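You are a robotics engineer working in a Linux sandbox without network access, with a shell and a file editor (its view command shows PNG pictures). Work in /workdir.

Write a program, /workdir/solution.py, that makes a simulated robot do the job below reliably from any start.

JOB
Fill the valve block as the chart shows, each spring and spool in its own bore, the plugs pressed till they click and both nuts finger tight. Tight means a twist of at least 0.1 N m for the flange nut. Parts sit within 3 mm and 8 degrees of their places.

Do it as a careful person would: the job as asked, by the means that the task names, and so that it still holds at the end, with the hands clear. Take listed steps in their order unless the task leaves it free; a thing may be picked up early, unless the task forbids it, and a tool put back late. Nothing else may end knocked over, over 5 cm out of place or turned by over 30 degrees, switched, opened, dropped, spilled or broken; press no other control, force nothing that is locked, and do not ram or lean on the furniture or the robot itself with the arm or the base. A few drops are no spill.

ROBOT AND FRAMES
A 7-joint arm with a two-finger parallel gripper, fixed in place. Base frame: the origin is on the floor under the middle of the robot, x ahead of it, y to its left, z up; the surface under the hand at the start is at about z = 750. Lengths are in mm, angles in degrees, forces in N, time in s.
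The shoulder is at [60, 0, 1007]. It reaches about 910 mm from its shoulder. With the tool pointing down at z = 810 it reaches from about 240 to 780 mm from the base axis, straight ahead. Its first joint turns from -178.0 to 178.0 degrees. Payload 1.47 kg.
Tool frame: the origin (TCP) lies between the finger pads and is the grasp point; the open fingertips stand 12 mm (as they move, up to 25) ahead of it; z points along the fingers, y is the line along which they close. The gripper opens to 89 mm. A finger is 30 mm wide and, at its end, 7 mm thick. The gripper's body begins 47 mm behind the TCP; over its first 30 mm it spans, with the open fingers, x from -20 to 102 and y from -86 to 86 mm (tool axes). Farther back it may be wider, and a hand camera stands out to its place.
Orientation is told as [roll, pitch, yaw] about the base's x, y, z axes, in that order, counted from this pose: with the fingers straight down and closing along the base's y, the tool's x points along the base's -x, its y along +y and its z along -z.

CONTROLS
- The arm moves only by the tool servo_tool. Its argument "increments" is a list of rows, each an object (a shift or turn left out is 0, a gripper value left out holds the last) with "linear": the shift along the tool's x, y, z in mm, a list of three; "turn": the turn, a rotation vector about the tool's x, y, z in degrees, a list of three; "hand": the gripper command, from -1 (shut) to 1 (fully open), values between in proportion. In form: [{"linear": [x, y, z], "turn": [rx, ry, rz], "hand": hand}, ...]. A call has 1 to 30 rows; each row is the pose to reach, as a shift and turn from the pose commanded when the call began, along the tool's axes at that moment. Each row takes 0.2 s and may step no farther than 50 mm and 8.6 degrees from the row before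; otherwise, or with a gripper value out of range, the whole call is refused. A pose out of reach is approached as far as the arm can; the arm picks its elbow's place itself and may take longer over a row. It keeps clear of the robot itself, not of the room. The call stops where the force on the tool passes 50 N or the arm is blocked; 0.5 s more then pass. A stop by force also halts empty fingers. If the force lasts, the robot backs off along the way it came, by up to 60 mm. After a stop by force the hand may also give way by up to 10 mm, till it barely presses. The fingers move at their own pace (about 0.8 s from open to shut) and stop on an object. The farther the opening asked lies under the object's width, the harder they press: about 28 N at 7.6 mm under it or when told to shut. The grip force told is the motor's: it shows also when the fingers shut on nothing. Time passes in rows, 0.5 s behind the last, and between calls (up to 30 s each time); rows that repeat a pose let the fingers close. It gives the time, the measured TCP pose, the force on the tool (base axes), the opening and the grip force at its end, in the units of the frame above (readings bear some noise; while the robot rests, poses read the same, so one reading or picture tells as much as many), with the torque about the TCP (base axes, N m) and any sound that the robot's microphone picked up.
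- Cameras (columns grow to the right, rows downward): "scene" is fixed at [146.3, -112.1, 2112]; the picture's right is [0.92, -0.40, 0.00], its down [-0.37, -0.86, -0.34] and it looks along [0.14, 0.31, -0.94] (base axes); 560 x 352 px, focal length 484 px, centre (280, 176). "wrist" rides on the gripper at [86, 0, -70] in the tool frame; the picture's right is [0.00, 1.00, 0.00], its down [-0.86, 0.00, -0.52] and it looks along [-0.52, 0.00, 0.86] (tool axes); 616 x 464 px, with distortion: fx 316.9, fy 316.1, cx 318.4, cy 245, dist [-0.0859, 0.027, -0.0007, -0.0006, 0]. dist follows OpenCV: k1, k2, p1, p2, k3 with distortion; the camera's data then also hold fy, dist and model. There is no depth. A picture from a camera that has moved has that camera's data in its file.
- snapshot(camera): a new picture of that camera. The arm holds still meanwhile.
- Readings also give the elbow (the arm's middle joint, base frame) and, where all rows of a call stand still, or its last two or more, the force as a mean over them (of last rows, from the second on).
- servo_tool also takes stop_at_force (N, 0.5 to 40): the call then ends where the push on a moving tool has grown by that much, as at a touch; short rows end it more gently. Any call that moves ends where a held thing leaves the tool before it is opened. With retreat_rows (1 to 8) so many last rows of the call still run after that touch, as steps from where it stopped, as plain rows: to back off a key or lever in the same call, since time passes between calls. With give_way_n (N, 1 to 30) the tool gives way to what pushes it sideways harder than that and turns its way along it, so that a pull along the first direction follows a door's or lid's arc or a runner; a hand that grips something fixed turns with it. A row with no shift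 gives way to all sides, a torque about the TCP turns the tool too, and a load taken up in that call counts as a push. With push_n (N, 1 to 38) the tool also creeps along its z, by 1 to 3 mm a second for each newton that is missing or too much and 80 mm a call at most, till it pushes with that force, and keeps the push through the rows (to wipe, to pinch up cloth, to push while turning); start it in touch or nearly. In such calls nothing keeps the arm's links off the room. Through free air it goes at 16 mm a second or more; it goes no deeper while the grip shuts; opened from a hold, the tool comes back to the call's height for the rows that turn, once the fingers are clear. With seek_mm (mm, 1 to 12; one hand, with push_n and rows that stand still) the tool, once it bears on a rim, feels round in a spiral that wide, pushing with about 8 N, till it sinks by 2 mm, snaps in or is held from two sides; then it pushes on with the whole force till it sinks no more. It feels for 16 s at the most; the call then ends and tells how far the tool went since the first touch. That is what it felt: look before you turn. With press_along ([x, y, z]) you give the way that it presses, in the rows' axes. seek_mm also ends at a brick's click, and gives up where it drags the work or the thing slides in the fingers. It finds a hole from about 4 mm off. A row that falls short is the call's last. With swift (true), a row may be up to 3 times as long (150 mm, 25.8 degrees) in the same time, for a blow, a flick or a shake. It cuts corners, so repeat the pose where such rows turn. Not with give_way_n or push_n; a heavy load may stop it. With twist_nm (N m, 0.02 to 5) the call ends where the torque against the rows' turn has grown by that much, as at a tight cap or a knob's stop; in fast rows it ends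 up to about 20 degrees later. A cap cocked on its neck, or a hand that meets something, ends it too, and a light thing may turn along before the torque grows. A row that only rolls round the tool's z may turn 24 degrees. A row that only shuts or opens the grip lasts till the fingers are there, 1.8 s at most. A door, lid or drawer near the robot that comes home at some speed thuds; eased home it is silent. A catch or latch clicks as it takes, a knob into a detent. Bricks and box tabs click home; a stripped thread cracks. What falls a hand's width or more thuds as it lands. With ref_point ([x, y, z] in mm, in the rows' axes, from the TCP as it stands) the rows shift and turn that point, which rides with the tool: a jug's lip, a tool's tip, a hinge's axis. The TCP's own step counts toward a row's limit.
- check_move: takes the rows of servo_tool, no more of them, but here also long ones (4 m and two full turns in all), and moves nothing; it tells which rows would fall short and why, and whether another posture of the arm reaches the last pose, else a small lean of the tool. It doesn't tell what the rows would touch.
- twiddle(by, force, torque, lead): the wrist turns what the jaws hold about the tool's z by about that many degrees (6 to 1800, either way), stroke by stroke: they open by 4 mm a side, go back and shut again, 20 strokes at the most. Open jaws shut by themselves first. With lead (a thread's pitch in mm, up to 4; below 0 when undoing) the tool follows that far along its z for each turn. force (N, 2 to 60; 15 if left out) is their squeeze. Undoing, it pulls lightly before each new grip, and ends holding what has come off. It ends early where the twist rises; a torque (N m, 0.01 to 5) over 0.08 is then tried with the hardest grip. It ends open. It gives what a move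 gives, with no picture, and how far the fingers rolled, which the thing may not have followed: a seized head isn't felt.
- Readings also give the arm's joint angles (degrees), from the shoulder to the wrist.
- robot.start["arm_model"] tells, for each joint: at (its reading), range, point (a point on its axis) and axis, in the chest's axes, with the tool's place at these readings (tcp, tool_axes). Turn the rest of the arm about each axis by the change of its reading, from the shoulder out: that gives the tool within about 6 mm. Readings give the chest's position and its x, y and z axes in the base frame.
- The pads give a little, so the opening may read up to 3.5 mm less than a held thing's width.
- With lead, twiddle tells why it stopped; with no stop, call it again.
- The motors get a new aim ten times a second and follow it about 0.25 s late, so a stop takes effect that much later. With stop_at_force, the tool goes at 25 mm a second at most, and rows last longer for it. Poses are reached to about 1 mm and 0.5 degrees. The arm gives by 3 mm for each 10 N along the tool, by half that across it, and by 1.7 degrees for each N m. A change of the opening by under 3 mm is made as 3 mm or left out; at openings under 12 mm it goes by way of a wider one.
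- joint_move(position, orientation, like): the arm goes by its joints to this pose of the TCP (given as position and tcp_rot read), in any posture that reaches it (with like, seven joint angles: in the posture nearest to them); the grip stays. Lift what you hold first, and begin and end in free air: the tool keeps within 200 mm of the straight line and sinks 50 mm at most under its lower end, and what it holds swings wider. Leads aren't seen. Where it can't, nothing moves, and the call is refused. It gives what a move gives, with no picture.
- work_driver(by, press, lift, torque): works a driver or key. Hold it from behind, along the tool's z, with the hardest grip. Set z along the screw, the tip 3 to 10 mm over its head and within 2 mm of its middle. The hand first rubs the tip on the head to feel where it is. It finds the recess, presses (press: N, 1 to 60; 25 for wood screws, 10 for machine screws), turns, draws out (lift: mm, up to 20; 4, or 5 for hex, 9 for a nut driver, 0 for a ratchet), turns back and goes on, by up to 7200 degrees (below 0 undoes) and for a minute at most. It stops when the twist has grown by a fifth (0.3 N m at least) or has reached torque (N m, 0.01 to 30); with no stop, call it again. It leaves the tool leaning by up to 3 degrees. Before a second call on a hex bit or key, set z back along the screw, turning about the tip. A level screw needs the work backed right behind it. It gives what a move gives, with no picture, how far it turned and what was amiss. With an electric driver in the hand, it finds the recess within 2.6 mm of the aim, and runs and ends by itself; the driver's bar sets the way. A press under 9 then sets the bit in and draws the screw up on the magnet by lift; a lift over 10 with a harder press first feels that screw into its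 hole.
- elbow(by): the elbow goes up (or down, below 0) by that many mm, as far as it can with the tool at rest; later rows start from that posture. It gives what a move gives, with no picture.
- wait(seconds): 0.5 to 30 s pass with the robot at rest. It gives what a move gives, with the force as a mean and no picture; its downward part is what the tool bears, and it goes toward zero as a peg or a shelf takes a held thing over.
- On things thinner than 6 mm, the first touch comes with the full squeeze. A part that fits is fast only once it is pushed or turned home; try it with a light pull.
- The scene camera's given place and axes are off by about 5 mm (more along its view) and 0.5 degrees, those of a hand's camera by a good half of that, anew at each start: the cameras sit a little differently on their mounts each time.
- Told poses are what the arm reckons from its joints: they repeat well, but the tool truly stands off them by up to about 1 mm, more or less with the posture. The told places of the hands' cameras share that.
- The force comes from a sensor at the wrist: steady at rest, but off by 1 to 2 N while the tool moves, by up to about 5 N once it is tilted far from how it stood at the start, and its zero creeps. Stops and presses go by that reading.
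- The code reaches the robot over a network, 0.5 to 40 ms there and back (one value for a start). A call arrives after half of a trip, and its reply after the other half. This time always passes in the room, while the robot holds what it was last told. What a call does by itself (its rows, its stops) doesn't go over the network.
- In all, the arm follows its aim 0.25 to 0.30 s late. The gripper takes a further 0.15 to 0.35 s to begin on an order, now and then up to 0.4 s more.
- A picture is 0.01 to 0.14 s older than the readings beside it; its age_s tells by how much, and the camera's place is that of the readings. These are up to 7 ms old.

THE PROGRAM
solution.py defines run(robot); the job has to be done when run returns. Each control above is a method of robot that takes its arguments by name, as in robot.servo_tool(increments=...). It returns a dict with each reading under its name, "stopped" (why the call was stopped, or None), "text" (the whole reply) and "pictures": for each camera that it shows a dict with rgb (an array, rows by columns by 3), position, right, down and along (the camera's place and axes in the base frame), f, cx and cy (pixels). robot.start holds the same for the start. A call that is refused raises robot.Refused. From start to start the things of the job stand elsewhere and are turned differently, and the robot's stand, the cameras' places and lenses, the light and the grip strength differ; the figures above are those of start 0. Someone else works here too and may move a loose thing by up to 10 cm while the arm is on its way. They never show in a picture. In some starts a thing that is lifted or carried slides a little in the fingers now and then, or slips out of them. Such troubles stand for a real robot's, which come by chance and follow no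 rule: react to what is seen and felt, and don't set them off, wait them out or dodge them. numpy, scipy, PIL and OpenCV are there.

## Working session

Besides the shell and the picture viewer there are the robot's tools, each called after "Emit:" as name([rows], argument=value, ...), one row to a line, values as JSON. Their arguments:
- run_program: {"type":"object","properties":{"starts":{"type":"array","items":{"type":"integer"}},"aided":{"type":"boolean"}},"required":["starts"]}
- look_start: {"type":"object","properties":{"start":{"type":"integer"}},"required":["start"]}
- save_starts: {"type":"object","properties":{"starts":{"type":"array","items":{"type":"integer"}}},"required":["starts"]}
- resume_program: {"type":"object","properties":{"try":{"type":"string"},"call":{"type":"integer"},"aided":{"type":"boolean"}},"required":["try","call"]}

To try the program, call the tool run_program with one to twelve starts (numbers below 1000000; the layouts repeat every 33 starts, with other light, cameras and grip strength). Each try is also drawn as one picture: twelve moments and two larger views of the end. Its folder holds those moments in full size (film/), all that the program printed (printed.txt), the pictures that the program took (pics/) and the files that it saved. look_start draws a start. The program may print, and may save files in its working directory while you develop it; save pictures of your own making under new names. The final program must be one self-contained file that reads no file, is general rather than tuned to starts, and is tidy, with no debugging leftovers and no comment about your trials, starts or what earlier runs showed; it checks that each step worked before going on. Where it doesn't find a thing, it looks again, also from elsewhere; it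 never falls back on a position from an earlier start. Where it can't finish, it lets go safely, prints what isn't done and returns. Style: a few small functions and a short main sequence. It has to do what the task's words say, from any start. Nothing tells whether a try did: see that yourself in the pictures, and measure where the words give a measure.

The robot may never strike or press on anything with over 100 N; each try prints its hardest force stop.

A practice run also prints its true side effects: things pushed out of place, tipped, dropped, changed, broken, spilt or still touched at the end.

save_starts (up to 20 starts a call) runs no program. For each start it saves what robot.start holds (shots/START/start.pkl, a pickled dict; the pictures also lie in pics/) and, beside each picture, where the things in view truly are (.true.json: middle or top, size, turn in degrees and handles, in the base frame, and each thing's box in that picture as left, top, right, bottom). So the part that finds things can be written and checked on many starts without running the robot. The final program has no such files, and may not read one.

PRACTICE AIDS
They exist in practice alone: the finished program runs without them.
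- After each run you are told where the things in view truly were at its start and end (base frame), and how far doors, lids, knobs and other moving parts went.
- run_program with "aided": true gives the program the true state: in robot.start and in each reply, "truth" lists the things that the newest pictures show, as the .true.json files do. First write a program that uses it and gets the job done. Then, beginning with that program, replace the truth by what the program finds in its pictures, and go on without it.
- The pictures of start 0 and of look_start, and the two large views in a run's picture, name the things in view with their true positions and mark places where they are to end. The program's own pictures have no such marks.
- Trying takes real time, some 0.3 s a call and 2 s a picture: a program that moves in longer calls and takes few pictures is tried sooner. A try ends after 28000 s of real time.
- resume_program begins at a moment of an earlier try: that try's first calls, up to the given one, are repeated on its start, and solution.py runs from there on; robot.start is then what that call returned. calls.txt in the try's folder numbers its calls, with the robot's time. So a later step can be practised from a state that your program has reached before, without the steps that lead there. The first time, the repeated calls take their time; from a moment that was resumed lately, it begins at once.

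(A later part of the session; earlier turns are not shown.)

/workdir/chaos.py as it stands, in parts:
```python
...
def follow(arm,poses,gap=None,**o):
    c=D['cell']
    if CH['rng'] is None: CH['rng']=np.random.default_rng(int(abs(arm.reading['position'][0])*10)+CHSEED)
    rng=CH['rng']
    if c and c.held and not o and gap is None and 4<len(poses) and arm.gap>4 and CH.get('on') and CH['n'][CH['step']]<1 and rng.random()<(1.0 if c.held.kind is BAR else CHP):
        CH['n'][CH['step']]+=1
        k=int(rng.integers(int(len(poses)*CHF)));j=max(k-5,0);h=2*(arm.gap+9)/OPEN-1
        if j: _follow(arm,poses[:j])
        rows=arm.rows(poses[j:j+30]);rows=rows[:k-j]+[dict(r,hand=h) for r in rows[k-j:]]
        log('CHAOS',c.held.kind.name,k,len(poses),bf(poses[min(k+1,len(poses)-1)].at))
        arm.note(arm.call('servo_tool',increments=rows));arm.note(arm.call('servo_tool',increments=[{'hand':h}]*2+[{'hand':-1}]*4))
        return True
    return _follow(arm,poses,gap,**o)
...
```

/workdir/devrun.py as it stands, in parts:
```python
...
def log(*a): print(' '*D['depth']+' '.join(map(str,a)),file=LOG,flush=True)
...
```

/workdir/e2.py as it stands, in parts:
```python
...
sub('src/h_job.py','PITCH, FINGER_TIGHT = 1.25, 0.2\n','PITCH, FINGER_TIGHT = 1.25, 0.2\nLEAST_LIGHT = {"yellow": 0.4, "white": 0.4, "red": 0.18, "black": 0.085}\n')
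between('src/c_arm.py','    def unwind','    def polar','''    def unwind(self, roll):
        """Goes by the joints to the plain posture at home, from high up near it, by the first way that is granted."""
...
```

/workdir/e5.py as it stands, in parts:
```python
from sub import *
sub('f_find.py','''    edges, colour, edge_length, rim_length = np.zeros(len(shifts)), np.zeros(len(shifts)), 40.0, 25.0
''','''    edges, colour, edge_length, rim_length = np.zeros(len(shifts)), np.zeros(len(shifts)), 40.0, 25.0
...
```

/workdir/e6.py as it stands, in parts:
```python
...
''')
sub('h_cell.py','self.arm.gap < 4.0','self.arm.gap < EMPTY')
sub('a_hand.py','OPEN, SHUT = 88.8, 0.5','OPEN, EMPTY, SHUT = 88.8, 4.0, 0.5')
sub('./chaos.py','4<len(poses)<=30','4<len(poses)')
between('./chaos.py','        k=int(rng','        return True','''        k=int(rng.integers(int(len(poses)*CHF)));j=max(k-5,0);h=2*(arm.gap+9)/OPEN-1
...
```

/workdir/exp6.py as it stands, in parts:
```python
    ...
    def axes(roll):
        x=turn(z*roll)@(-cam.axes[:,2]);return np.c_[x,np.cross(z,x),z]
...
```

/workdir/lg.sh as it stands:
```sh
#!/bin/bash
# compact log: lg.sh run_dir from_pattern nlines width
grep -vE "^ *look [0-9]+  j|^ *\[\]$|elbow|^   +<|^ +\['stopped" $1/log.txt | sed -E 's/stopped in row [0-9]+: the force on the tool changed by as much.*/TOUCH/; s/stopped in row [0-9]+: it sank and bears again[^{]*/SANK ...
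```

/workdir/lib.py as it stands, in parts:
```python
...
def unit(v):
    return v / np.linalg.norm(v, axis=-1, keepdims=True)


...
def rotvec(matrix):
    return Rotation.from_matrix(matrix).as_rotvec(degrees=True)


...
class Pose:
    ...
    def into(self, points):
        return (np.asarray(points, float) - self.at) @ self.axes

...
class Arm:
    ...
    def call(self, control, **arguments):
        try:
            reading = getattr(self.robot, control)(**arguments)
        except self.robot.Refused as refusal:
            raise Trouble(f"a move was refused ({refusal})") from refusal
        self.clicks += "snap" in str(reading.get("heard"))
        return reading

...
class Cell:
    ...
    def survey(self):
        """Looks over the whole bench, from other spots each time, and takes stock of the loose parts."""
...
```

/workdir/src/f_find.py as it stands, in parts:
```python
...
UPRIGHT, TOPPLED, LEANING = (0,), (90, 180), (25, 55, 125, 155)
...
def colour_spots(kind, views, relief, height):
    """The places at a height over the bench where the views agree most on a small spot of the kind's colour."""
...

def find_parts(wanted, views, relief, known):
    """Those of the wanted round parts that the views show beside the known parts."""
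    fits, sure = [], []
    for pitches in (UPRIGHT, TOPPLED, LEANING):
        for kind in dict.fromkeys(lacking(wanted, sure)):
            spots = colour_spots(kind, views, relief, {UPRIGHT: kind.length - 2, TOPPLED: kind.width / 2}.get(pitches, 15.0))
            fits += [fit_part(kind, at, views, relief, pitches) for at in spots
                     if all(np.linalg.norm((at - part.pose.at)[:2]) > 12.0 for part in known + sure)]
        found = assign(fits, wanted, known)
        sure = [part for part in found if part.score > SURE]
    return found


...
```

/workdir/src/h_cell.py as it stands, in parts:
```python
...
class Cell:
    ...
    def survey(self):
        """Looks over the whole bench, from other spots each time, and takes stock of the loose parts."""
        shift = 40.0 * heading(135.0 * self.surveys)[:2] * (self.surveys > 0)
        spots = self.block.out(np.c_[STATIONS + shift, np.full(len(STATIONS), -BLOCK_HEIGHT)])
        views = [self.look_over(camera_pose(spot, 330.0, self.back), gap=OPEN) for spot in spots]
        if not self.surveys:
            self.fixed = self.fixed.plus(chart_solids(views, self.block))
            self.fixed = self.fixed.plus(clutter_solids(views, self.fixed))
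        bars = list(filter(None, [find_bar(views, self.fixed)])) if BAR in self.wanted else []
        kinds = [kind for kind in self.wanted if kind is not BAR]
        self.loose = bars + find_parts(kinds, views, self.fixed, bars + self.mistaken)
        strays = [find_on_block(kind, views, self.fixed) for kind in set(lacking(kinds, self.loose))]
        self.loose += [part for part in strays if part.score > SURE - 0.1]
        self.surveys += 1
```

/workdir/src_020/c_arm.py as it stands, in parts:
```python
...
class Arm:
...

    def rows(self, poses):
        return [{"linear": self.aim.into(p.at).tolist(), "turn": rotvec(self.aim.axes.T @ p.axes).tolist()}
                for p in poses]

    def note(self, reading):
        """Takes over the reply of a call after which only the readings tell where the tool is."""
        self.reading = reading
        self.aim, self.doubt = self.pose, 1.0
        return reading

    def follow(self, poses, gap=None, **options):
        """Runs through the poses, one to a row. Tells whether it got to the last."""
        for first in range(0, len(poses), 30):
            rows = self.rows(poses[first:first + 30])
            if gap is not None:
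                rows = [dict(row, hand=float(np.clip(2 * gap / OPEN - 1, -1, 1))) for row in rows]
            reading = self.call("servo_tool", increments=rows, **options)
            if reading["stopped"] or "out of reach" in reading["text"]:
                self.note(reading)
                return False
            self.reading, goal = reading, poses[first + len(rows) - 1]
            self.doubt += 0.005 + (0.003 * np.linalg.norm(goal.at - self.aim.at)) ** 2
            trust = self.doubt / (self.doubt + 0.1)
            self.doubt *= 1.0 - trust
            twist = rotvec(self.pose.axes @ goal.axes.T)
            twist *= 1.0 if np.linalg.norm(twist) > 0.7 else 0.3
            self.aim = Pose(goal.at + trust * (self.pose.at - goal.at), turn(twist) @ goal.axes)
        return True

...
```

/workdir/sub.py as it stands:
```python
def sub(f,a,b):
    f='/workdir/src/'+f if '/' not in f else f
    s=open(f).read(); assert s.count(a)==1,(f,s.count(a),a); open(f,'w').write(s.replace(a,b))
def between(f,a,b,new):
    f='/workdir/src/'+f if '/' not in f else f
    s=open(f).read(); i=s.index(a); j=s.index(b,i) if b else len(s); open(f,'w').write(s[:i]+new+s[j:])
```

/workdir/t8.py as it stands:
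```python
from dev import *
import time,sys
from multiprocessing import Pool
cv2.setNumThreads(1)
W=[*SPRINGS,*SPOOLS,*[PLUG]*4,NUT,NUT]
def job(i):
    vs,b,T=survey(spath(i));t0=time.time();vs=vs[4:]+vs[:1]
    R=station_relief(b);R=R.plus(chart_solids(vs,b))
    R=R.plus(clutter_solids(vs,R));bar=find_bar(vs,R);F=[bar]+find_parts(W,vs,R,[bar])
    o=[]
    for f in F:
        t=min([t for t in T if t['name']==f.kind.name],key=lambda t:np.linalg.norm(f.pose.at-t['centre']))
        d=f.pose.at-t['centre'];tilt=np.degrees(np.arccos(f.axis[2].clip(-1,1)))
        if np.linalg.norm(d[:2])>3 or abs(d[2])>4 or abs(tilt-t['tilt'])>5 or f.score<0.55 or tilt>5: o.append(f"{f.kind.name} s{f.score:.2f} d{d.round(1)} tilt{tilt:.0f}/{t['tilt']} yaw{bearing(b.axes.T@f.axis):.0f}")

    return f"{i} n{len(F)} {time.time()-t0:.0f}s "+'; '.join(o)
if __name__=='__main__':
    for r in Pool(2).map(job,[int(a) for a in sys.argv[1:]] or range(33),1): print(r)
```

```bash
cd /workdir; cat > evl.sh <<'EOF'
#!/bin/bash
# events from the last line matching $2
n=$(grep -nE "$2" $1/log.txt | tail -${4:-1} | head -1 | cut -d: -f1)
tail -n +$((n-${5:-0})) $1/log.txt | grep -E "CHAOS|look_closely ->|take\(|TROUBLE|survey|lower -> [0-9]*[2-9]\.|find_on|force on the tool pass|^ +<" | sed -E 's/take\( <[^>]*> /take /; s/survey.*/survey/; s/\) call.*//; s/^ +//; s/look_closely/lc/; s/<(\w+) \w+ /<\1 /' | uniq | head -${3:-12} | cut -c1-130
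EOF
chmod +x evl.sh; for s in 18 19 28; do echo == $s; ./evl.sh runs/021_start$s CHAOS 12 1 6; done; echo == 20; ./evl.sh runs/021_start20 "CHAOS ret" 30
```

```text
== 18
take <move c3.3 lean 30/30 side 103/-25 grip -2,-4 goal [  79.9 -190.   -72. ]>
CHAOS bore plug 18 77 [178.9 -16.7 -32.3]
TROUBLE the bore plug slipped out of the fingers
lc -> <bore [  -0.2 -189.9  -74. ] ax1.00 s0.82 err[-0.5  0.3  0. ]t0>
take <move c0.9 lean 0/0 side 75/15 grip 0,-0 goal [18. -0.  2.]>
lower -> 5.50
lower -> 5.40
survey
<retaining [225.  -75.  -68.9] ax1.00 s1.01 err[-0.1  0.4  0.6]t0>
<bore [346.7 124.7 -71.4] ax0.03 s0.53 err[0.2 1.6 0.6]t90>
<flange [164.9 -23.  -78.5] ax1.00 s0.84 err[-0.8  1.6  0. ]t0>
<flange [-37.5 -47.4 -78.5] ax1.00 s0.81 err[-0.2  1.5  0. ]t0>
== 19
lc -> <bore [309.5 -23.8 -74. ] ax1.00 s0.84 err[ 0.4 -1.2  0. ]t0>
take <move c0.9 lean 0/0 side 60/15 grip 0,-0 goal [-18.   0.   2.]>
CHAOS bore plug 23 35 [66.6 10.5 69.4]
TROUBLE the bore plug slipped out of the fingers
lc -> <bore [ 44.2 -84.1 -74. ] ax1.00 s0.76 err[ 1.1 -0.5  0. ]t0>
take <move c0.6 lean 0/0 side 90/15 grip 0,-0 goal [-18.   0.   2.]>
lower -> 5.30
survey
find_on_block -> <bore [-80.2  -0.2  22.6] ax1.00 s0.29 err[-17.8  17.7  20.6]t0>
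<retaining [225.3 -75.4 -69.5] ax1.00 s0.95 err[ 1.4 -1.2  0. ]t0>
<bore [112.4 -66.3 -74. ] ax1.00 s0.83 err[ 0.9 -1.1  0. ]t0>
<flange [ 75.5  91.4 -78.5] ax1.00 s0.82 err[ 1.1 -0.4  0. ]t0>
== 28
lc -> <bore [281.6 194.7 -74. ] ax1.00 s1.08 err[ 0.6 -0.5  0. ]t0>
take <move c3.0 lean 15/15 side 120/-180 grip -2,3 goal [18. -0.  2.]>
CHAOS bore plug 11 38 [188.9 132.1 120.1]
TROUBLE the bore plug slipped out of the fingers
survey
find_on_block -> <bore [-51.3  14.   11.4] ax0.00 s0.36 err[13.5 -2.8  9.4]t0>
<retaining [224.7 -75.2 -69.5] ax1.00 s1.00 err[-0.4  0.1  0. ]t0>
<bore [208.7  10.8 -74.6] ax1.00 s0.85 err[ 0.6  0.2 -0.6]t0>
<flange [ 242.2 -167.8  -79.1] ax1.00 s0.78 err[ 0.1 -0.5 -0.6]t0>
<flange [  -9.2 -100.6  -79.1] ax1.00 s0.77 err[-0.  -1.  -0.6]t0>
lc -> <bore [209.   10.6 -74. ] ax1.00 s0.85 err[ 0.4 -0.1  0. ]t0>
take <move c0.5 lean 0/0 side 75/165 grip 0,-0 goal [18. -0.  2.]>
== 20
CHAOS retaining bar 3 10 [ 217.8 -126.4   94.4]
TROUBLE the retaining bar slipped out of the fingers
survey
<retaining [ 220.6 -110.   -79.1] ax1.00 s1.09 err[-0.  -0.3  0.4]t9>
<flange [201.5  -2.1 -79.1] ax1.00 s0.89 err[-0.1 -0.4 -0.6]t0>
<flange [-35.9 -50.6 -78.5] ax1.00 s0.66 err[-0.1  0.1  0. ]t0>
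lc -> <retaining [ 220.  -110.3  -80.5] ax1.00 s1.01 err[-0.3  0.3 -1. ]t9>
TROUBLE there is no way to take hold of the retaining bar
lc -> <retaining [ 220.3 -109.7  -78.9] ax1.00 s0.92 err[0.3 0.  0.6]t9>
TROUBLE there is no way to take hold of the retaining bar
lc -> <retaining [ 220.3 -109.4  -78.8] ax1.00 s0.93 err[0.6 0.  0.7]t9>
TROUBLE there is no way to take hold of the retaining bar
lc -> <retaining [ 220.3 -109.4  -78.7] ax1.00 s0.93 err[0.6 0.  0.8]t9>
take <move c0.7 lean 0/0 side -1/-180 grip 0,-1 goal [ 0.   0.  23.5]>
TROUBLE the retaining bar slipped out of the fingers
```

```bash
cd /workdir && for s in 18 19 28; do echo == $s; grep -E "CHAOS bore" runs/021_start$s/log.txt; ./evl.sh runs/021_start$s "set_plug\( bore plug 54" 14 5; done; echo; grep -E "CHAOS ret" -B3 runs/021_start20/log.txt | cut -c1-200; grep -n "force on the tool pass\|50 N" runs/021_start19/log.txt | cut -c1-250
```

```text
== 18
 CHAOS bore plug 6 53 [226.8  46.5 -21.2]
 CHAOS bore plug 21 32 [ -1.  -32.1  44. ]
   CHAOS bore plug 18 77 [178.9 -16.7 -32.3]
survey
<retaining [225.  -75.  -68.9] ax1.00 s1.01 err[-0.1  0.4  0.6]t0>
<bore [346.7 124.7 -71.4] ax0.03 s0.53 err[0.2 1.6 0.6]t90>
<flange [164.9 -23.  -78.5] ax1.00 s0.84 err[-0.8  1.6  0. ]t0>
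<flange [-37.5 -47.4 -78.5] ax1.00 s0.81 err[-0.2  1.5  0. ]t0>
lc -> None
survey
find_on_block -> <bore [49.4 21.9  7.8] ax0.09 s0.37 err[37.2 -5.9  5.8]t0>
<retaining [224.5 -74.6 -68.9] ax1.00 s0.95 err[-0.1  1.   0.6]t0>
<flange [164.9 -23.  -79.1] ax1.00 s0.82 err[-0.8  1.6 -0.6]t0>
<flange [-37.5 -47.4 -78.5] ax1.00 s0.67 err[-0.2  1.5  0. ]t0>
survey
find_on_block -> <bore [-11.   13.3  22.8] ax-0.03 s0.32 err[13.4  5.7 20.8]t0>
<retaining [225.  -75.  -69.5] ax1.00 s1.03 err[-0.1  0.4  0. ]t0>
== 19
 CHAOS bore plug 29 56 [ 56.3 -66.2  -8.8]
 CHAOS bore plug 23 35 [66.6 10.5 69.4]
survey
find_on_block -> <bore [-19.3   0.3  21. ] ax0.03 s0.33 err[-0.3  0.1 19. ]t0>
<retaining [225.3 -75.4 -68.9] ax1.00 s1.00 err[ 1.4 -1.2  0.6]t0>
<flange [ 76.   91.  -78.5] ax1.00 s0.80 err[ 1.1 -1.   0. ]t0>
<flange [-73.6 -70.3 -78.5] ax1.00 s0.74 err[ 1.4 -0.6  0. ]t0>
survey
find_on_block -> <bore [68.6 12.1 12. ] ax0.03 s0.35 err[ 45.3 -27.7  10. ]t0>
<retaining [225.3 -75.4 -69.5] ax1.00 s0.98 err[ 1.4 -1.2  0. ]t0>
<flange [-74.  -70.7 -79.1] ax1.00 s0.74 err[ 0.8 -0.6 -0.6]t0>
<flange [ 76.   91.  -77.9] ax1.00 s0.69 err[ 1.2 -1.   0.6]t0>
survey
find_on_block -> <bore [-82.1  -0.1  21.6] ax-0.06 s0.33 err[-19.   19.1  19.6]t0>
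<retaining [225.6 -75.4 -68.9] ax1.00 s0.96 err[ 1.6 -1.5  0.6]t0>
<flange [ 76.   91.8 -79.1] ax1.00 s0.80 err[ 1.7 -0.4 -0.6]t0>
== 28
 CHAOS bore plug 8 20 [75.5 18.5 69.3]
 CHAOS bore plug 11 38 [188.9 132.1 120.1]
survey
<retaining [225.3 -75.2 -68.9] ax1.00 s0.95 err[-0.4 -0.5  0.6]t0>
<bore [ 219.5 -232.2  -71.3] ax0.44 s0.39 err[-232.4 -201.8  -73.3]t0>
<flange [  -9.2 -100.6  -78.5] ax1.00 s0.80 err[-0. -1.  0.]t0>
<flange [ 242.8 -167.2  -77.3] ax1.00 s0.62 err[ 0.7 -1.1  1.2]t0>
lc -> None
survey
find_on_block -> <bore [64.1 14.  15. ] ax0.00 s0.38 err[ 13.7 -46.2  13. ]t0>
<retaining [225.3 -75.  -69.1] ax1.00 s1.02 err[-0.2 -0.5  0.4]t0>
<flange [  -9.2 -100.6  -79.1] ax1.00 s0.78 err[-0.  -1.  -0.6]t0>
<flange [ 242.2 -167.8  -78.5] ax1.00 s0.77 err[ 0.1 -0.5  0. ]t0>
survey
find_on_block -> <bore [ 43.7 -17.2  15. ] ax-0.13 s0.26 err[-17.5 -25.8  13. ]t0>
<retaining [224.9 -75.  -69.1] ax1.00 s0.96 err[-0.2 -0.1  0.4]t0>

  look 98  j [-18   7  41  77]
  lower -> 0.15
 check_move would fall short: row 27 (row 27: joint 7 at its end (1 is at the shoulder); short by 1.0 mm and 71.0 degrees; another posture of the arm reaches the last pose)
 CHAOS retaining bar 3 10 [ 217.8 -126.4   94.4]
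331:  . servo_tool {} [18.1 -0.2 69.4] [-0.1, -0.1, 1.3] [0.0, 0.01, 0.01] gap 0.0 stopped in row 3: the force on the tool passed its limit at 50 N (the readings are from after the stop); the c  
```

```bash
cd /workdir && grep -E "CHAOS ret" -B12 runs/021_start20/log.txt | cut -c1-230 | head -14; grep -c "check_move" runs/021*/log.txt; grep -h "check_move" runs/021*/log.txt | sed -E 's/row [0-9]+//g; s/short by.*//' | sort | uniq -c; ./evl.sh runs/021_start25 "CHAOS ret" 24;  ./evl.sh runs/021_start18 "CHAOS yell" 16; ./evl.sh runs/021_start13 "missed the blue" 6 1 12
```

```text
 feel_bore -> 1.20
 . servo_tool {'push_n': 34} [53.8  0.9 36.2] [-16.7, -2.6, 33.5] [-0.1, 0.47, -0.03] gap 0.0  {'heard': 'snap'} 
press_plug -> True
lay_bar( retaining bar 0.00) call 674 t1102
  look 96  j [-20   1  52 115]
  look 97  j [-10   2  55  -2]
 look_closely -> <retaining bar [224.9 -74.1 -69.5] ax1.00 s1.11 err[-0.1  0.3  0. ]t0>
 first_move -> <move c0.5 lean 0/0 side -0/-180 grip 0,-10 goal [ 0.   0.  23.5]>
 take( <retaining bar [224.9 -74.1 -69.5] ax1.00 s1.11 err[-0.1  0.3  0. ]t0> <move c0.5 lean 0/0 side -0/-180 grip 0,-10 goal [ 0.   0.  23.5]>) call 685 t1118
  look 98  j [-18   7  41  77]
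  lower -> 0.15
 check_move would fall short: row 27 (row 27: joint 7 at its end (1 is at the shoulder); short by 1.0 mm and 71.0 degrees; another posture of the arm reaches the last pose)
 CHAOS retaining bar 3 10 [ 217.8 -126.4   94.4]
runs/021_start13/log.txt:6
runs/021_start18/log.txt:5
runs/021_start19/log.txt:2
runs/021_start20/log.txt:1
runs/021_start25/log.txt:2
runs/021_start28/log.txt:5
      1    check_move would fall short: , 20, 21, 22, 23, 24, 25, 26, 27 (: joint 7 at its end (1 is at the shoulder); 
      1    check_move would fall short: , 22, 23 (: the arm would meet the robot's body; 
      1    check_move would fall short: , 28, 29 (: joint 7 at its end (1 is at the shoulder); 
     10   check_move would fall short:  (: joint 7 at its end (1 is at the shoulder); 
      1   check_move would fall short: , 15, 16 (: joint 7 at its end (1 is at the shoulder); 
      2   check_move would fall short: , 15, 16, 17, 18 (: joint 7 at its end (1 is at the shoulder); 
      1   check_move would fall short: , 16, 17, 18, 19 (: joint 7 at its end (1 is at the shoulder); 
      1   check_move would fall short: , 16, 17, 18, 19, 20, 21 (: joint 7 at its end (1 is at the shoulder); 
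      1   check_move would fall short: , 26, 27, 28 (: joint 7 at its end (1 is at the shoulder); 
      1  check_move would fall short:  (: joint 7 at its end (1 is at the shoulder); 
      1  check_move would fall short: , 17, 18, 19, 20 (: joint 7 at its end (1 is at the shoulder); 
CHAOS retaining bar 6 26 [172.9 -48.2  -1.8]
TROUBLE the retaining bar slipped out of the fingers
survey
<retaining [189.  -32.9 -77.9] ax1.00 s0.96 err[-0.7  0.   0.6]t166>
<flange [ 174.2 -180.6  -78.5] ax1.00 s0.82 err[-0.7  1.   0. ]t0>
<flange [  -1.4 -200.6  -80.3] ax1.00 s0.71 err[-0.9  0.1 -1.8]t0>
lc -> <retaining [188.1 -31.6 -78.7] ax1.00 s0.78 err[-0.4  1.5 -0.2]t166>
take <move c0.6 lean 0/0 side 7/0 grip 0,-1 goal [ 0.   0.  23.5]>
TROUBLE the fingers missed the retaining bar
lc -> None
survey
<retaining [190.3 -43.1 -78.5] ax1.00 s1.04 err[0.  0.8 0. ]t172>
<flange [  -1.5 -200.2  -79.1] ax1.00 s0.79 err[-0.7  0.5 -0.6]t0>
<flange [ 174.4 -180.9  -78.5] ax1.00 s0.76 err[-0.7  0.7  0. ]t0>
lc -> <retaining [190.1 -43.3 -77.8] ax1.00 s0.90 err[-0.3  0.8  0.7]t172>
take <move c0.6 lean 0/0 side 5/0 grip 0,-1 goal [ 0.   0.  23.5]>
lower -> 12.10
lower -> 12.30
lower -> 12.40
lower -> 12.30
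lower -> 12.70
lower -> 12.80
lower -> 13.10
lower -> 12.90
CHAOS yellow spring 24 35 [-69.4 -12.2  71.5]
TROUBLE the yellow spring slipped out of the fingers
lower -> 4.00
survey
find_on_block -> <flange [-55.3  -0.8   1.9] ax1.00 s0.28 err[30.2 47.  80.4]t0>
<retaining [224.9 -75.  -68.9] ax1.00 s0.96 err[-0.1  0.4  0.6]t0>
<yellow [-54.6 -66.5 -76.8] ax0.03 s0.72 err[-0.9  1.   1.2]t90>
<green [-284.     8.1  -70.2] ax1.00 s0.91 err[-0.4  1.   1.8]t0>
<red [-254.2 -215.8  -60.3] ax1.00 s0.60 err[-0.5  1.5  1.2]t0>
<black [  87.5 -136.4  -62.3] ax1.00 s0.85 err[-0.7  1.1  1.2]t0>
<bore [266.  48. -74.] ax1.00 s0.94 err[-0.1  1.4  0. ]t0>
<bore [ 218.5 -187.4  -77. ] ax1.00 s0.88 err[-2.1  1.5 -3. ]t0>
<bore [  35.9 -125.1  -73.4] ax1.00 s0.87 err[-0.2  1.6  0.6]t0>
<bore [ 168.8 -166.8  -73.4] ax1.00 s0.71 err[0.3 0.2 0.6]t0>
<flange [166.8 -20.  -79.1] ax1.00 s0.81 err[-0.3  1.4 -0.6]t0>
lc -> <yellow [-54.6 -66.1 -78. ] ax-0.00 s0.54 err[-0.6  1.3 -0. ]t90>
lc -> <blue [-334.4 -112.3  -71. ] ax1.00 s0.88 err[ 0.8 -0.1  0. ]t0>
take <move c2.8 lean 0/0 side 150/120 grip 8,6 goal [-18.   0.  -4.]>
TROUBLE the fingers missed the blue spring
lower -> 4.10
lc -> None
survey
```

```bash
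cd /workdir && ./lg.sh runs/021_start18 "CHAOS yell" 70 210 | sed -E 's/take\( <[^>]*> /take /' | grep -A45 "lc -> <yellow" | head -48; ./lg.sh runs/021_start13 "drop_in. blue" 16 200
```

```text
 lc -> <yellow spring [-54.6 -66.1 -78. ] ax-0.00 s0.54 err[-0.6 1.3 -0. ]t90>
 <move c6.6 lean -38/52 side -65/75 grip 6,2 goal [18. -0. 18.]>
 take <move c6.6 lean -38/52 side -65/75 grip 6,2 goal [18. -0. 18.]>) call 290 t440
 check_move would fall short: row 14, 15, 16, 17, 18 (row 14: joint 7 at its end (1 is at the shoulder); short by 0.0 mm and 43.0 degrees; another posture of the arm reaches the last pose)
 . joint_move {} [ -94.9 -311.7 266.7] [0.1, 0.0, 0.0] [-0.02, 0.02, -0.01] gap 20.9 [33.9, -22.7, 2.2, 117.3, 0.8, 85.3, 145.1]
 . {'f': 4.0} [-49.6 -76.7 -50.1] [-0.6, -0.1, 0.0] [0.01, -0.05, -0.05] gap 20.9 TOUCH
 lower -> 3.16
 TROUBLE the fingers met something on their way to the yellow spring
 TROUBLE the fingers met something on their way to the yellow spring
free_hand() call 299 t481
 . {'f': 3.0} [18.1 0.3 24.3] [-0.1, 0.1, 0.6] [-0.06, 0.06, 0.0] gap 0.0 TOUCH
 lower -> 4.10
 feel_bore -> 0.10
 in block: []
 colour [186.318, 0.095, 0.097]
check_bore -> False
drop_in( yellow spring 18.00) call 312 t502
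 check_move would fall short: row 24 (row 24: joint 7 at its end (1 is at the shoulder); short by 0.0 mm and 59.0 degrees; another posture of the arm reaches the last pose)
 . joint_move {} [ -89.8 -312.2 266.5] [0.3, 0.0, -0.3] [-0.01, 0.07, 0.0] gap 20.9 [36.2, -22.5, -0.2, 117.2, -0.1, 85.3, -89.3]
 lc -> <yellow spring [-54.1 -66. -78. ] ax-0.00 s0.59 err[-1.1 1. -0. ]t90>
 <move c6.6 lean -38/52 side -65/75 grip 6,2 goal [18. -0. 18.]>
 take <move c6.6 lean -38/52 side -65/75 grip 6,2 goal [18. -0. 18.]>) call 324 t520
 check_move would fall short: row 14, 15, 16, 17, 18 (row 14: joint 7 at its end (1 is at the shoulder); short by 0.0 mm and 43.0 degrees; another posture of the arm reaches the last pose)
 . joint_move {} [ -95. -311.7 266.1] [-0.1, 0.2, 0.2] [-0.02, 0.01, 0.0] gap 20.9 [33.2, -22.7, 2.8, 117.3, 1.1, 85.2, 145.0]
 . {'f': 4.0} [-49.9 -76.3 -50.2] [-0.3, 0.0, 0.4] [-0.02, 0.0, -0.04] gap 20.9 TOUCH
 lower -> 3.06
 TROUBLE the fingers met something on their way to the yellow spring
 TROUBLE the fingers met something on their way to the yellow spring
free_hand() call 333 t557
 . {'f': 3.0} [17.8 -0. 24.2] [-0.4, 0.0, 0.5] [-0.04, 0.05, 0.0] gap 0.0 TOUCH
 lower -> 4.00
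 feel_bore -> 0.00
 in block: []
 colour [193.529, 0.097, 0.092]
check_bore -> False
drop_in( yellow spring 18.00) call 346 t578
 check_move would fall short: row 24 (row 24: joint 7 at its end (1 is at the shoulder); short by 0.0 mm and 59.0 degrees; another posture of the arm reaches the last pose)
 . joint_move {} [ -88.2 -312.7 266.3] [0.1, 0.1, 0.2] [-0.02, 0.04, -0.01] gap 20.9 [35.8, -22.5, -0.2, 117.2, 0.0, 85.3, -89.6]
 lc -> <yellow spring [-53.3 -66.6 -77.1] ax-0.14 s0.66 err[-1. 0.1 0.9]t90>
 <move c6.7 lean 53/-45 side 109/-180 grip -8,1 goal [18. -0. 18.]>
 take <move c6.7 lean 53/-45 side 109/-180 grip -8,1 goal [18. -0. 18.]>) call 358 t596
 lower -> -1.14
 lower -> 0.24
 . {'f': 3.0} [18.1 0.2 24.5] [0.0, 0.3, 1.0] [-0.06, 0.08, 0.0] gap 0.0 TOUCH
 lower -> 4.30
 feel_bore -> 0.30
 in block: [('yellow sp', [18.9, -0.2], 764.0, 0)]
 colour [36.326, 0.772, 0.087]
drop_in( blue spring -18.00) call 137 t197
 lc -> <blue spring [-334.4 -112.3 -71. ] ax1.00 s0.88 err[ 0.8 -0.1 0. ]t0>
 <move c2.8 lean 0/0 side 150/120 grip 8,6 goal [-18. 0. -4.]>
 take( <blue spring [-334.4 -112.3 -71. ] ax1.00 s0.88 err[ 0.8 -0.1 0. ]t0> <move c2.8 lean 0/0 side 150/120 grip 8,6 goal [-18. 0. -4.]>) call 146 t208
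 lower -> 0.05
 TROUBLE the fingers missed the blue spring
 TROUBLE the fingers missed the blue spring
free_hand() call 154 t224
 . {'f': 3.0} [-18. -0.2 24.6] [0.3, 0.3, 0.2] [-0.02, 0.06, 0.0] gap 0.0 TOUCH
 lower -> 4.10
 feel_bore -> 0.10
 in block: []
 colour [68.979, 0.029, 0.097]
check_bore -> False
drop_in( blue spring -18.00) call 167 t243
 lc -> None
 survey [ 2.18 3.81 -2.3 -0.14 -0.33 -0.4 2.15] [247.85 544.13 834. ]
```

```bash
cd /workdir && cat > e7.py <<'EOF'
from sub import *
between('c_arm.py','    def rows(self, poses):','    def note(','''    def rows(self, poses):
        rows, last = [], np.zeros(3)
        for pose in poses:
            spin = rotvec(self.aim.axes.T @ pose.axes)
            last = spin - 360.0 * unit(spin) if np.linalg.norm(spin - last) > 180.0 else spin
            rows.append({"linear": self.aim.into(pose.at).tolist(), "turn": last.tolist()})
        return rows

''')
sub('c_arm.py','''        for first in range(0, len(poses), 30):
            rows = self.rows(poses[first:first + 30])''','''        for first in range(0, len(poses), 20):
            rows = self.rows(poses[first:first + 20])''')
sub('f_find.py','''def find_parts(wanted, views, relief, known):
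    """Those of the wanted round parts that the views show beside the known parts."""''','''def find_parts(wanted, views, relief, known, earlier):
    """Those of the wanted round parts that the views show, where they were earlier or elsewhere beside known things."""''')
sub('f_find.py','''            spots = colour_spots(kind, views, relief, {UPRIGHT: kind.length - 2, TOPPLED: kind.width / 2}.get(pitches, 15.0))
''','''            height = {UPRIGHT: kind.length - 2, TOPPLED: kind.width / 2, LEANING: 15.0}[pitches]
            spots = [*colour_spots(kind, views, relief, height), *(part.pose.at for part in earlier if part.kind is kind)]
''')
sub('h_cell.py','bars + self.mistaken)','bars + self.mistaken, self.loose)')
sub('./t8.py','[bar])','[bar],[])')
sub('./chaos.py','poses[j:j+30]','poses[j:j+20]')
EOF
python e7.py && ./mk.sh
```

```text
(no output)
```

Emit:
run_program(starts=[41,43,44,46,48,51,52,53,54,55,62,63], aided=true)

```text
start 41: the program ran to its end; ended at 1239 s after 613 calls; force stops 0; side effects: none; picture: runs/022_start41/film.png
truly, at the start (base frame, mm): purple spring middle [386.0, 298.0, 761.0], turned 4.0 degrees; gold spool middle [223.0, 562.0, 771.0], turned -159.0 degrees; blue spring middle [471.0, 294.0, 763.0], turned 33.0 degrees; silver spool middle [179.0, 494.0, 769.0], turned 79.0 degrees; yellow spring middle [325.0, 487.0, 760.0], turned -71.0 degrees; red spool middle [453.0, 471.0, 772.0], turned -121.0 degrees; green spring middle [662.0, 202.0, 762.0], turned 132.0 degrees; black spool middle [253.0, 322.0, 770.0], turned 156.0 degrees; retaining bar middle [636.0, 120.0, 764.0], turned -45.0 degrees; bore plug middle [333.0, 229.0, 760.0], turned -160.0 degrees; bore plug middle [568.0,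 422.0, 760.0], turned -28.0 degrees; bore plug middle [663.0, -34.0, 760.0], turned 153.0 degrees; bore plug middle [530.0, 231.0, 760.0], turned -173.0 degrees; flange nut middle [442.0, 208.0, 755.0], turned -161.0 degrees; flange nut middle [408.0, 241.0, 755.0], turned 38.0 degrees; valve chart middle [697.0, 516.0, 908.0], turned -52.0 degrees
truly, at the end (base frame, mm): retaining bar middle [531.0, 332.0, 849.0], turned -45.0 degrees; flange nut middle [474.0, 389.0, 857.0], turned -166.0 degrees; flange nut middle [587.0, 276.0, 857.0], turned 18.0 degrees
The valve block is filled, its plugs have clicked and both nuts are tight.

start 43: the program ran to its end; ended at 1391 s after 706 calls; force stops 0; side effects: none; picture: runs/022_start43/film.png
truly, at the start (base frame, mm): purple spring middle [513.0, 224.0, 761.0], turned 108.0 degrees; gold spool middle [615.0, 209.0, 771.0], turned 96.0 degrees; blue spring middle [546.0, 283.0, 763.0], turned -161.0 degrees; silver spool middle [530.0, 542.0, 769.0], turned 16.0 degrees; yellow spring middle [290.0, 507.0, 760.0], turned -30.0 degrees; red spool middle [456.0, 522.0, 772.0], turned 25.0 degrees; green spring middle [321.0, 343.0, 762.0], turned 138.0 degrees; black spool middle [482.0, 278.0, 770.0], turned -81.0 degrees; retaining bar middle [707.0, 120.0, 764.0], turned -45.0 degrees; bore plug middle [437.0, 254.0, 760.0], turned 86.0 degrees; bore plug middle [469.0, 442.0, 760.0], turned 105.0 degrees; bore plug middle [723.0, 1.0, 760.0], turned 168.0 degrees; bore plug middle [611.0, 125.0, 760.0], turned -63.0 degrees; flange nut middle [847.0, 23.0, 755.0], turned -4.0 degrees; flange nut middle [540.0, 130.0, 755.0], turned 162.0 degrees
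truly, at the end (base frame, mm): retaining bar middle [601.0, 332.0, 849.0], turned -45.0 degrees; flange nut middle [658.0, 276.0, 857.0], turned 2.0 degrees
Mishap: the bore plug slipped out of the fingers.
The valve block is filled, its plugs have clicked and both nuts are tight.

start 44: the program ran to its end; ended at 1355 s after 696 calls; force stops 0; side effects: none; picture: runs/022_start44/film.png
truly, at the start (base frame, mm): purple spring middle [480.0, 242.0, 761.0], turned -146.0 degrees; gold spool middle [506.0, 457.0, 777.0], turned 137.0 degrees; blue spring middle [476.0, 582.0, 763.0], turned -134.0 degrees; silver spool middle [331.0, 628.0, 769.0], turned -124.0 degrees; red spool middle [275.0, 442.0, 772.0], turned -64.0 degrees; green spring middle [312.0, 663.0, 762.0], turned 127.0 degrees; black spool middle [479.0, 379.0, 770.0], turned 149.0 degrees; retaining bar middle [707.0, 191.0, 764.0], turned -45.0 degrees; bore plug middle [640.0, 476.0, 760.0], turned 170.0 degrees; bore plug middle [729.0, 404.0, 760.0], turned -19.0 degrees; bore plug middle [528.0, 298.0, 760.0], turned -86.0 degrees; bore plug middle [510.0, 180.0, 760.0], turned -22.0 degrees; flange nut middle [615.0, 271.0, 755.0], turned 133.0 degrees; flange nut middle [604.0, 168.0, 755.0], turned -179.0 degrees; seal kit middle [226.0, 665.0, 759.0], turned 41.0 degrees
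truly, at the end (base frame, mm): retaining bar middle [601.0, 403.0, 849.0], turned -45.0 degrees; flange nut middle [544.0, 460.0, 857.0], turned 128.0 degrees; flange nut middle [658.0, 346.0, 857.0], turned 176.0 degrees
truly, parts that move: blue mailer right inner wall turns from 90 (shut) to 0 (open) degrees: 0 at the start, 0 to 0 on the way, 0 at the end
Mishap: the bore plug is no longer where it was.
The valve block is filled, its plugs have clicked and both nuts are tight.

start 46: the program ran to its end; ended at 1430 s after 701 calls; force stops 0; side effects: none; picture: runs/022_start46/film.png
truly, at the start (base frame, mm): purple spring middle [102.0, 544.0, 761.0], turned -84.0 degrees; gold spool middle [141.0, 434.0, 771.0], turned -178.0 degrees; blue spring middle [-69.0, 701.0, 763.0], turned 38.0 degrees; silver spool middle [374.0, 506.0, 769.0], turned -160.0 degrees; yellow spring middle [126.0, 790.0, 760.0], turned -120.0 degrees; red spool middle [-27.0, 509.0, 772.0], turned -16.0 degrees; green spring middle [273.0, 432.0, 762.0], turned 102.0 degrees; black spool middle [141.0, 681.0, 770.0], turned -105.0 degrees; retaining bar middle [353.0, 332.0, 764.0], turned -45.0 degrees; bore plug middle [344.0, 169.0, 760.0], turned -91.0 degrees; bore plug middle [497.0, 337.0, 760.0], turned 91.0 degrees; bore plug middle [325.0, 557.0, 760.0], turned -154.0 degrees; bore plug middle [497.0, 212.0, 760.0], turned 74.0 degrees; flange nut middle [229.0, 371.0, 755.0], turned -108.0 degrees; flange nut middle [275.0, 305.0, 755.0], turned 98.0 degrees; pinion pin middle [470.0, 124.0, 772.0], turned -45.0 degrees
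truly, at the end (base frame, mm): retaining bar middle [247.0, 544.0, 849.0], turned -45.0 degrees; flange nut middle [191.0, 601.0, 857.0], turned -112.0 degrees; flange nut middle [304.0, 488.0, 857.0], turned 69.0 degrees
Mishap: the bore plug is no longer where it was.
The valve block is filled, its plugs have clicked and both nuts are tight.

start 48: the program ran to its end; ended at 1362 s after 701 calls; force stops 0; side effects: none; picture: runs/022_start48/film.png
truly, at the start (base frame, mm): purple spring middle [368.0, 339.0, 761.0], turned 176.0 degrees; gold spool middle [492.0, 410.0, 771.0], turned -148.0 degrees; blue spring middle [407.0, 277.0, 763.0], turned -96.0 degrees; silver spool middle [444.0, 177.0, 769.0], turned -147.0 degrees; yellow spring middle [494.0, 479.0, 760.0], turned -169.0 degrees; red spool middle [410.0, 431.0, 772.0], turned 11.0 degrees; green spring middle [466.0, 249.0, 762.0], turned 52.0 degrees; black spool middle [599.0, 556.0, 770.0], turned 31.0 degrees; retaining bar middle [435.0, 35.0, 764.0], turned -90.0 degrees; bore plug middle [564.0, 389.0, 760.0], turned 91.0 degrees; bore plug middle [302.0, 110.0, 760.0], turned 156.0 degrees; bore plug middle [516.0, -102.0, 760.0], turned 105.0 degrees; bore plug middle [365.0, 47.0, 760.0], turned 167.0 degrees; flange nut middle [561.0, 95.0, 755.0], turned 20.0 degrees; flange nut middle [569.0, 217.0, 755.0], turned -34.0 degrees; pinion pin middle [370.0, -194.0, 772.0], turned -90.0 degrees
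truly, at the end (base frame, mm): retaining bar middle [509.0, 260.0, 849.0], turned -90.0 degrees; flange nut middle [510.0, 340.0, 857.0], turned 19.0 degrees; flange nut middle [510.0, 180.0, 857.0], turned 146.0 degrees; valve chart middle [746.0, 272.0, 908.0], turned -79.0 degrees
truly, parts that move: blue mailer right inner wall turns from 90 (shut) to 0 (open) degrees: 0 at the start, 0 to 0 on the way, 0 at the end
Mishap: the purple spring slipped out of the fingers.
The valve block is filled, its plugs have clicked and both nuts are tight.

start 51: the program ran to its end; ended at 1473 s after 719 calls; force stops 0; side effects: none; picture: runs/022_start51/film.png
truly, at the start (base frame, mm): purple spring middle [330.0, 536.0, 757.0], turned -108.0 degrees; blue spring middle [583.0, 313.0, 763.0], turned 135.0 degrees; silver spool middle [277.0, 443.0, 769.0], turned 76.0 degrees; yellow spring middle [330.0, 500.0, 760.0], turned -13.0 degrees; red spool middle [304.0, 394.0, 772.0], turned 12.0 degrees; green spring middle [441.0, 574.0, 762.0], turned -34.0 degrees; black spool middle [602.0, 209.0, 770.0], turned 176.0 degrees; retaining bar middle [742.0, 156.0, 764.0], turned -45.0 degrees; bore plug middle [660.0, 80.0, 760.0], turned -10.0 degrees; bore plug middle [573.0, 253.0, 760.0], turned 173.0 degrees; bore plug middle [858.0, 213.0, 760.0], turned -179.0 degrees; bore plug middle [637.0, 131.0, 760.0], turned -89.0 degrees; flange nut middle [566.0, 360.0, 755.0], turned -87.0 degrees; flange nut middle [740.0, 235.0, 755.0], turned -148.0 degrees; seal kit middle [262.0, 629.0, 759.0], turned 41.0 degrees; blue mailer right front ear middle [70.0, 685.0, 751.0], turned to -0.0 degrees (shut 90.0, open 0.0)
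truly, at the end (base frame, mm): retaining bar middle [636.0, 367.0, 849.0], turned -45.0 degrees; flange nut middle [693.0, 311.0, 857.0], turned -122.0 degrees; flange nut middle [580.0, 424.0, 857.0], turned -173.0 degrees
truly, parts that move: blue mailer right front ear turns from 90 (shut) to 0 (open) degrees: -0 at the start, -0 to -0 on the way, -0 at the end; blue mailer right inner wall turns from 90 (shut) to 0 (open) degrees: 0 at the start, 0 to 0 on the way, 0 at the end; blue mailer right wall top turns from 90 (shut) to 0 (open) degrees: 0 at the start, 0 to 0 on the way, 0 at the end; blue mailer right outer wall turns from 90 (shut) to 0 (open) degrees: -0 at the start, -0 to -0 on the way, -0 at the end; blue mailer right back ear turns from 90 (shut) to 0 (open) degrees: 0 at the start, 0 to 0 on the way, 0 at the end
Mishap: the blue spring slipped out of the fingers.
The valve block is filled, its plugs have clicked and both nuts are tight.

start 52: the program ran to its end; ended at 1347 s after 632 calls; force stops 0; side effects: none; picture: runs/022_start52/film.png
truly, at the start (base frame, mm): purple spring middle [395.0, 308.0, 761.0], turned 131.0 degrees; gold spool middle [172.0, 484.0, 771.0], turned 36.0 degrees; blue spring middle [361.0, 295.0, 763.0], turned 127.0 degrees; silver spool middle [431.0, 607.0, 769.0], turned -170.0 degrees; yellow spring middle [436.0, 318.0, 760.0], turned 71.0 degrees; red spool middle [475.0, 353.0, 772.0], turned 75.0 degrees; green spring middle [269.0, 384.0, 762.0], turned -142.0 degrees; black spool middle [286.0, 481.0, 770.0], turned 40.0 degrees; retaining bar middle [636.0, 191.0, 764.0], turned -45.0 degrees; bore plug middle [523.0, 178.0, 760.0], turned -103.0 degrees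; bore plug middle [733.0, 168.0, 760.0], turned 42.0 degrees; bore plug middle [448.0, 251.0, 760.0], turned 139.0 degrees; bore plug middle [502.0, 312.0, 760.0], turned 113.0 degrees; flange nut middle [648.0, 414.0, 755.0], turned -144.0 degrees; flange nut middle [428.0, 405.0, 755.0], turned 148.0 degrees
truly, at the end (base frame, mm): retaining bar middle [531.0, 403.0, 849.0], turned -45.0 degrees; flange nut middle [587.0, 346.0, 857.0], turned -80.0 degrees; flange nut middle [474.0, 460.0, 857.0], turned -3.0 degrees
The valve block is filled, its plugs have clicked and both nuts are tight.

start 53: the program ran to its end; ended at 1377 s after 698 calls; force stops 0; side effects: none; picture: runs/022_start53/film.png
truly, at the start (base frame, mm): purple spring middle [630.0, 0.0, 761.0], turned 142.0 degrees; gold spool middle [415.0, 261.0, 771.0], turned -96.0 degrees; blue spring middle [415.0, 226.0, 763.0], turned 19.0 degrees; silver spool middle [689.0, 105.0, 769.0], turned -30.0 degrees; yellow spring middle [423.0, 397.0, 760.0], turned 34.0 degrees; red spool middle [471.0, 250.0, 772.0], turned 49.0 degrees; green spring middle [379.0, 284.0, 762.0], turned 69.0 degrees; black spool middle [492.0, 206.0, 770.0], turned -89.0 degrees; retaining bar middle [535.0, -65.0, 764.0], turned -90.0 degrees; bore plug middle [686.0, 267.0, 760.0], turned -86.0 degrees; bore plug middle [412.0, 164.0, 760.0], turned 175.0 degrees; bore plug middle [425.0, 36.0, 760.0], turned -171.0 degrees; bore plug middle [708.0, -153.0, 760.0], turned -97.0 degrees; flange nut middle [607.0, -41.0, 755.0], turned -41.0 degrees; flange nut middle [559.0, 196.0, 755.0], turned -4.0 degrees; pinion pin middle [470.0, -294.0, 772.0], turned -90.0 degrees
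truly, at the end (base frame, mm): retaining bar middle [610.0, 161.0, 849.0], turned 90.0 degrees; flange nut middle [610.0, 240.0, 857.0], turned -20.0 degrees
Mishap: the fingers met something on their way to the flange nut.
The valve block is filled, its plugs have clicked and both nuts are tight.

start 54: the program ran to its end; ended at 1412 s after 680 calls; force stops 0; side effects: none; picture: runs/022_start54/film.png
truly, at the start (base frame, mm): purple spring middle [193.0, 584.0, 761.0], turned 114.0 degrees; gold spool middle [184.0, 674.0, 771.0], turned 78.0 degrees; blue spring middle [192.0, 305.0, 763.0], turned -165.0 degrees; silver spool middle [177.0, 462.0, 769.0], turned 82.0 degrees; yellow spring middle [128.0, 403.0, 760.0], turned -112.0 degrees; red spool middle [289.0, 566.0, 772.0], turned 62.0 degrees; green spring middle [136.0, 656.0, 762.0], turned 102.0 degrees; black spool middle [507.0, 316.0, 758.0], turned 50.0 degrees; retaining bar middle [495.0, 191.0, 764.0], turned -45.0 degrees; bore plug middle [497.0, 18.0, 760.0], turned 162.0 degrees; bore plug middle [279.0, 284.0, 760.0], turned 131.0 degrees; bore plug middle [283.0, 413.0, 760.0], turned -82.0 degrees; bore plug middle [545.0, 356.0, 760.0], turned 73.0 degrees; flange nut middle [384.0, 296.0, 755.0], turned 14.0 degrees; seal kit middle [14.0, 665.0, 759.0], turned 41.0 degrees
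truly, at the end (base frame, mm): 
truly, parts that move: blue mailer right lid wing turns from 90 (shut) to 0 (open) degrees: 0 at the start, 0 to 0 on the way, 0 at the end; blue mailer right inner wall turns from 90 (shut) to 0 (open) degrees: 0 at the start, 0 to 0 on the way, 0 at the end; blue mailer right wall top turns from 90 (shut) to 0 (open) degrees: 0 at the start, 0 to 0 on the way, 0 at the end; blue mailer right front ear turns from 90 (shut) to 0 (open) degrees: -0 at the start, -0 to -0 on the way, -0 at the end; blue mailer right back ear turns from 90 (shut) to 0 (open) degrees: 0 at the start, 0 to 0 on the way, 0 at the end; blue mailer right outer wall turns from 90 (shut) to 0 (open) degrees: -0 at the start, -0 to -0 on the way, -0 at the end; blue mailer lid turns from 90 (shut) to 0 (open) degrees: -0 at the start, -0 to -0 on the way, -0 at the end
The valve block is filled, its plugs have clicked and both nuts are tight.

start 55: the program ran to its end; ended at 1312 s after 635 calls; force stops 0; side effects: none; picture: runs/022_start55/film.png
truly, at the start (base frame, mm): purple spring middle [131.0, 544.0, 757.0], turned -166.0 degrees; gold spool middle [93.0, 464.0, 771.0], turned 174.0 degrees; blue spring middle [370.0, 166.0, 763.0], turned -34.0 degrees; silver spool middle [556.0, 417.0, 769.0], turned -77.0 degrees; yellow spring middle [344.0, 490.0, 760.0], turned -127.0 degrees; red spool middle [283.0, 642.0, 772.0], turned -136.0 degrees; green spring middle [400.0, 552.0, 762.0], turned 56.0 degrees; black spool middle [274.0, 705.0, 770.0], turned -15.0 degrees; retaining bar middle [566.0, 191.0, 764.0], turned -45.0 degrees; bore plug middle [409.0, 204.0, 760.0], turned 51.0 degrees; bore plug middle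 [405.0, 306.0, 760.0], turned -78.0 degrees; bore plug middle [419.0, 361.0, 760.0], turned -60.0 degrees; bore plug middle [592.0, 277.0, 760.0], turned 129.0 degrees; flange nut middle [353.0, 376.0, 755.0], turned 6.0 degrees; flange nut middle [503.0, 64.0, 755.0], turned 95.0 degrees; seal kit middle [85.0, 665.0, 759.0], turned 41.0 degrees
truly, at the end (base frame, mm): retaining bar middle [459.0, 403.0, 849.0], turned 135.0 degrees; flange nut middle [403.0, 460.0, 857.0], turned -49.0 degrees; flange nut middle [516.0, 346.0, 857.0], turned 99.0 degrees
truly, parts that move: blue mailer right inner wall turns from 90 (shut) to 0 (open) degrees: 0 at the start, 0 to 0 on the way, 0 at the end; blue mailer right wall top turns from 90 (shut) to 0 (open) degrees: 0 at the start, 0 to 0 on the way, 0 at the end; blue mailer right lid wing turns from 90 (shut) to 0 (open) degrees: 0 at the start, 0 to 0 on the way, 0 at the end
The valve block is filled, its plugs have clicked and both nuts are tight.

start 62: the program ran to its end; ended at 1372 s after 686 calls; force stops 0; side effects: none; picture: runs/022_start62/film.png
truly, at the start (base frame, mm): purple spring middle [471.0, 285.0, 761.0], turned 100.0 degrees; gold spool middle [429.0, 573.0, 771.0], turned 107.0 degrees; blue spring middle [361.0, 228.0, 763.0], turned -52.0 degrees; silver spool middle [431.0, 539.0, 769.0], turned -77.0 degrees; yellow spring middle [352.0, 329.0, 760.0], turned 130.0 degrees; red spool middle [437.0, 265.0, 772.0], turned 117.0 degrees; green spring middle [507.0, 227.0, 762.0], turned 73.0 degrees; black spool middle [353.0, 423.0, 770.0], turned 112.0 degrees; retaining bar middle [485.0, -15.0, 764.0], turned -90.0 degrees; bore plug middle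 [428.0, 44.0, 760.0], turned -88.0 degrees; bore plug middle [459.0, 160.0, 760.0], turned -174.0 degrees; bore plug middle [388.0, 153.0, 760.0], turned -97.0 degrees; bore plug middle [575.0, -46.0, 760.0], turned 47.0 degrees; flange nut middle [563.0, 55.0, 755.0], turned 0.0 degrees; flange nut middle [372.0, 99.0, 755.0], turned 9.0 degrees
truly, at the end (base frame, mm): retaining bar middle [560.0, 210.0, 849.0], turned 90.0 degrees; flange nut middle [560.0, 290.0, 857.0], turned 4.0 degrees; valve chart middle [777.0, 94.0, 908.0], turned -78.0 degrees
truly, parts that move: blue mailer right inner wall turns from 90 (shut) to 0 (open) degrees: 0 at the start, 0 to 0 on the way, 0 at the end; blue mailer right wall top turns from 90 (shut) to 0 (open) degrees: 0 at the start, 0 to 0 on the way, 0 at the end
Mishap: the blue spring is no longer where it was.
The valve block is filled, its plugs have clicked and both nuts are tight.

start 63: the program ran to its end; ended at 1425 s after 742 calls; force stops 0; side effects: none; picture: runs/022_start63/film.png
truly, at the start (base frame, mm): purple spring middle [481.0, 281.0, 761.0], turned 67.0 degrees; gold spool middle [576.0, -36.0, 771.0], turned -111.0 degrees; blue spring middle [436.0, 69.0, 763.0], turned 98.0 degrees; silver spool middle [729.0, -158.0, 769.0], turned 31.0 degrees; yellow spring middle [465.0, 206.0, 760.0], turned 44.0 degrees; red spool middle [644.0, 26.0, 778.0], turned -100.0 degrees; green spring middle [421.0, 183.0, 762.0], turned 84.0 degrees; black spool middle [455.0, -95.0, 770.0], turned -82.0 degrees; retaining bar middle [585.0, -315.0, 764.0], turned -90.0 degrees; bore plug middle [480.0, -21.0, 760.0], turned 147.0 degrees; bore plug middle [483.0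, -471.0, 760.0], turned -165.0 degrees; bore plug middle [585.0, -89.0, 760.0], turned 11.0 degrees; bore plug middle [503.0, -175.0, 760.0], turned 140.0 degrees; flange nut middle [451.0, -292.0, 755.0], turned 75.0 degrees; flange nut middle [546.0, -472.0, 755.0], turned 38.0 degrees; seal kit middle [580.0, 360.0, 759.0], turned -4.0 degrees
truly, at the end (base frame, mm): retaining bar middle [660.0, -89.0, 849.0], turned -90.0 degrees; flange nut middle [660.0, -170.0, 857.0], turned 69.0 degrees
truly, parts that move: blue mailer right inner wall turns from 90 (shut) to 0 (open) degrees: 0 at the start, 0 to 0 on the way, 0 at the end
Mishap: the retaining bar slipped out of the fingers.
The valve block is filled, its plugs have clicked and both nuts are tight.
```

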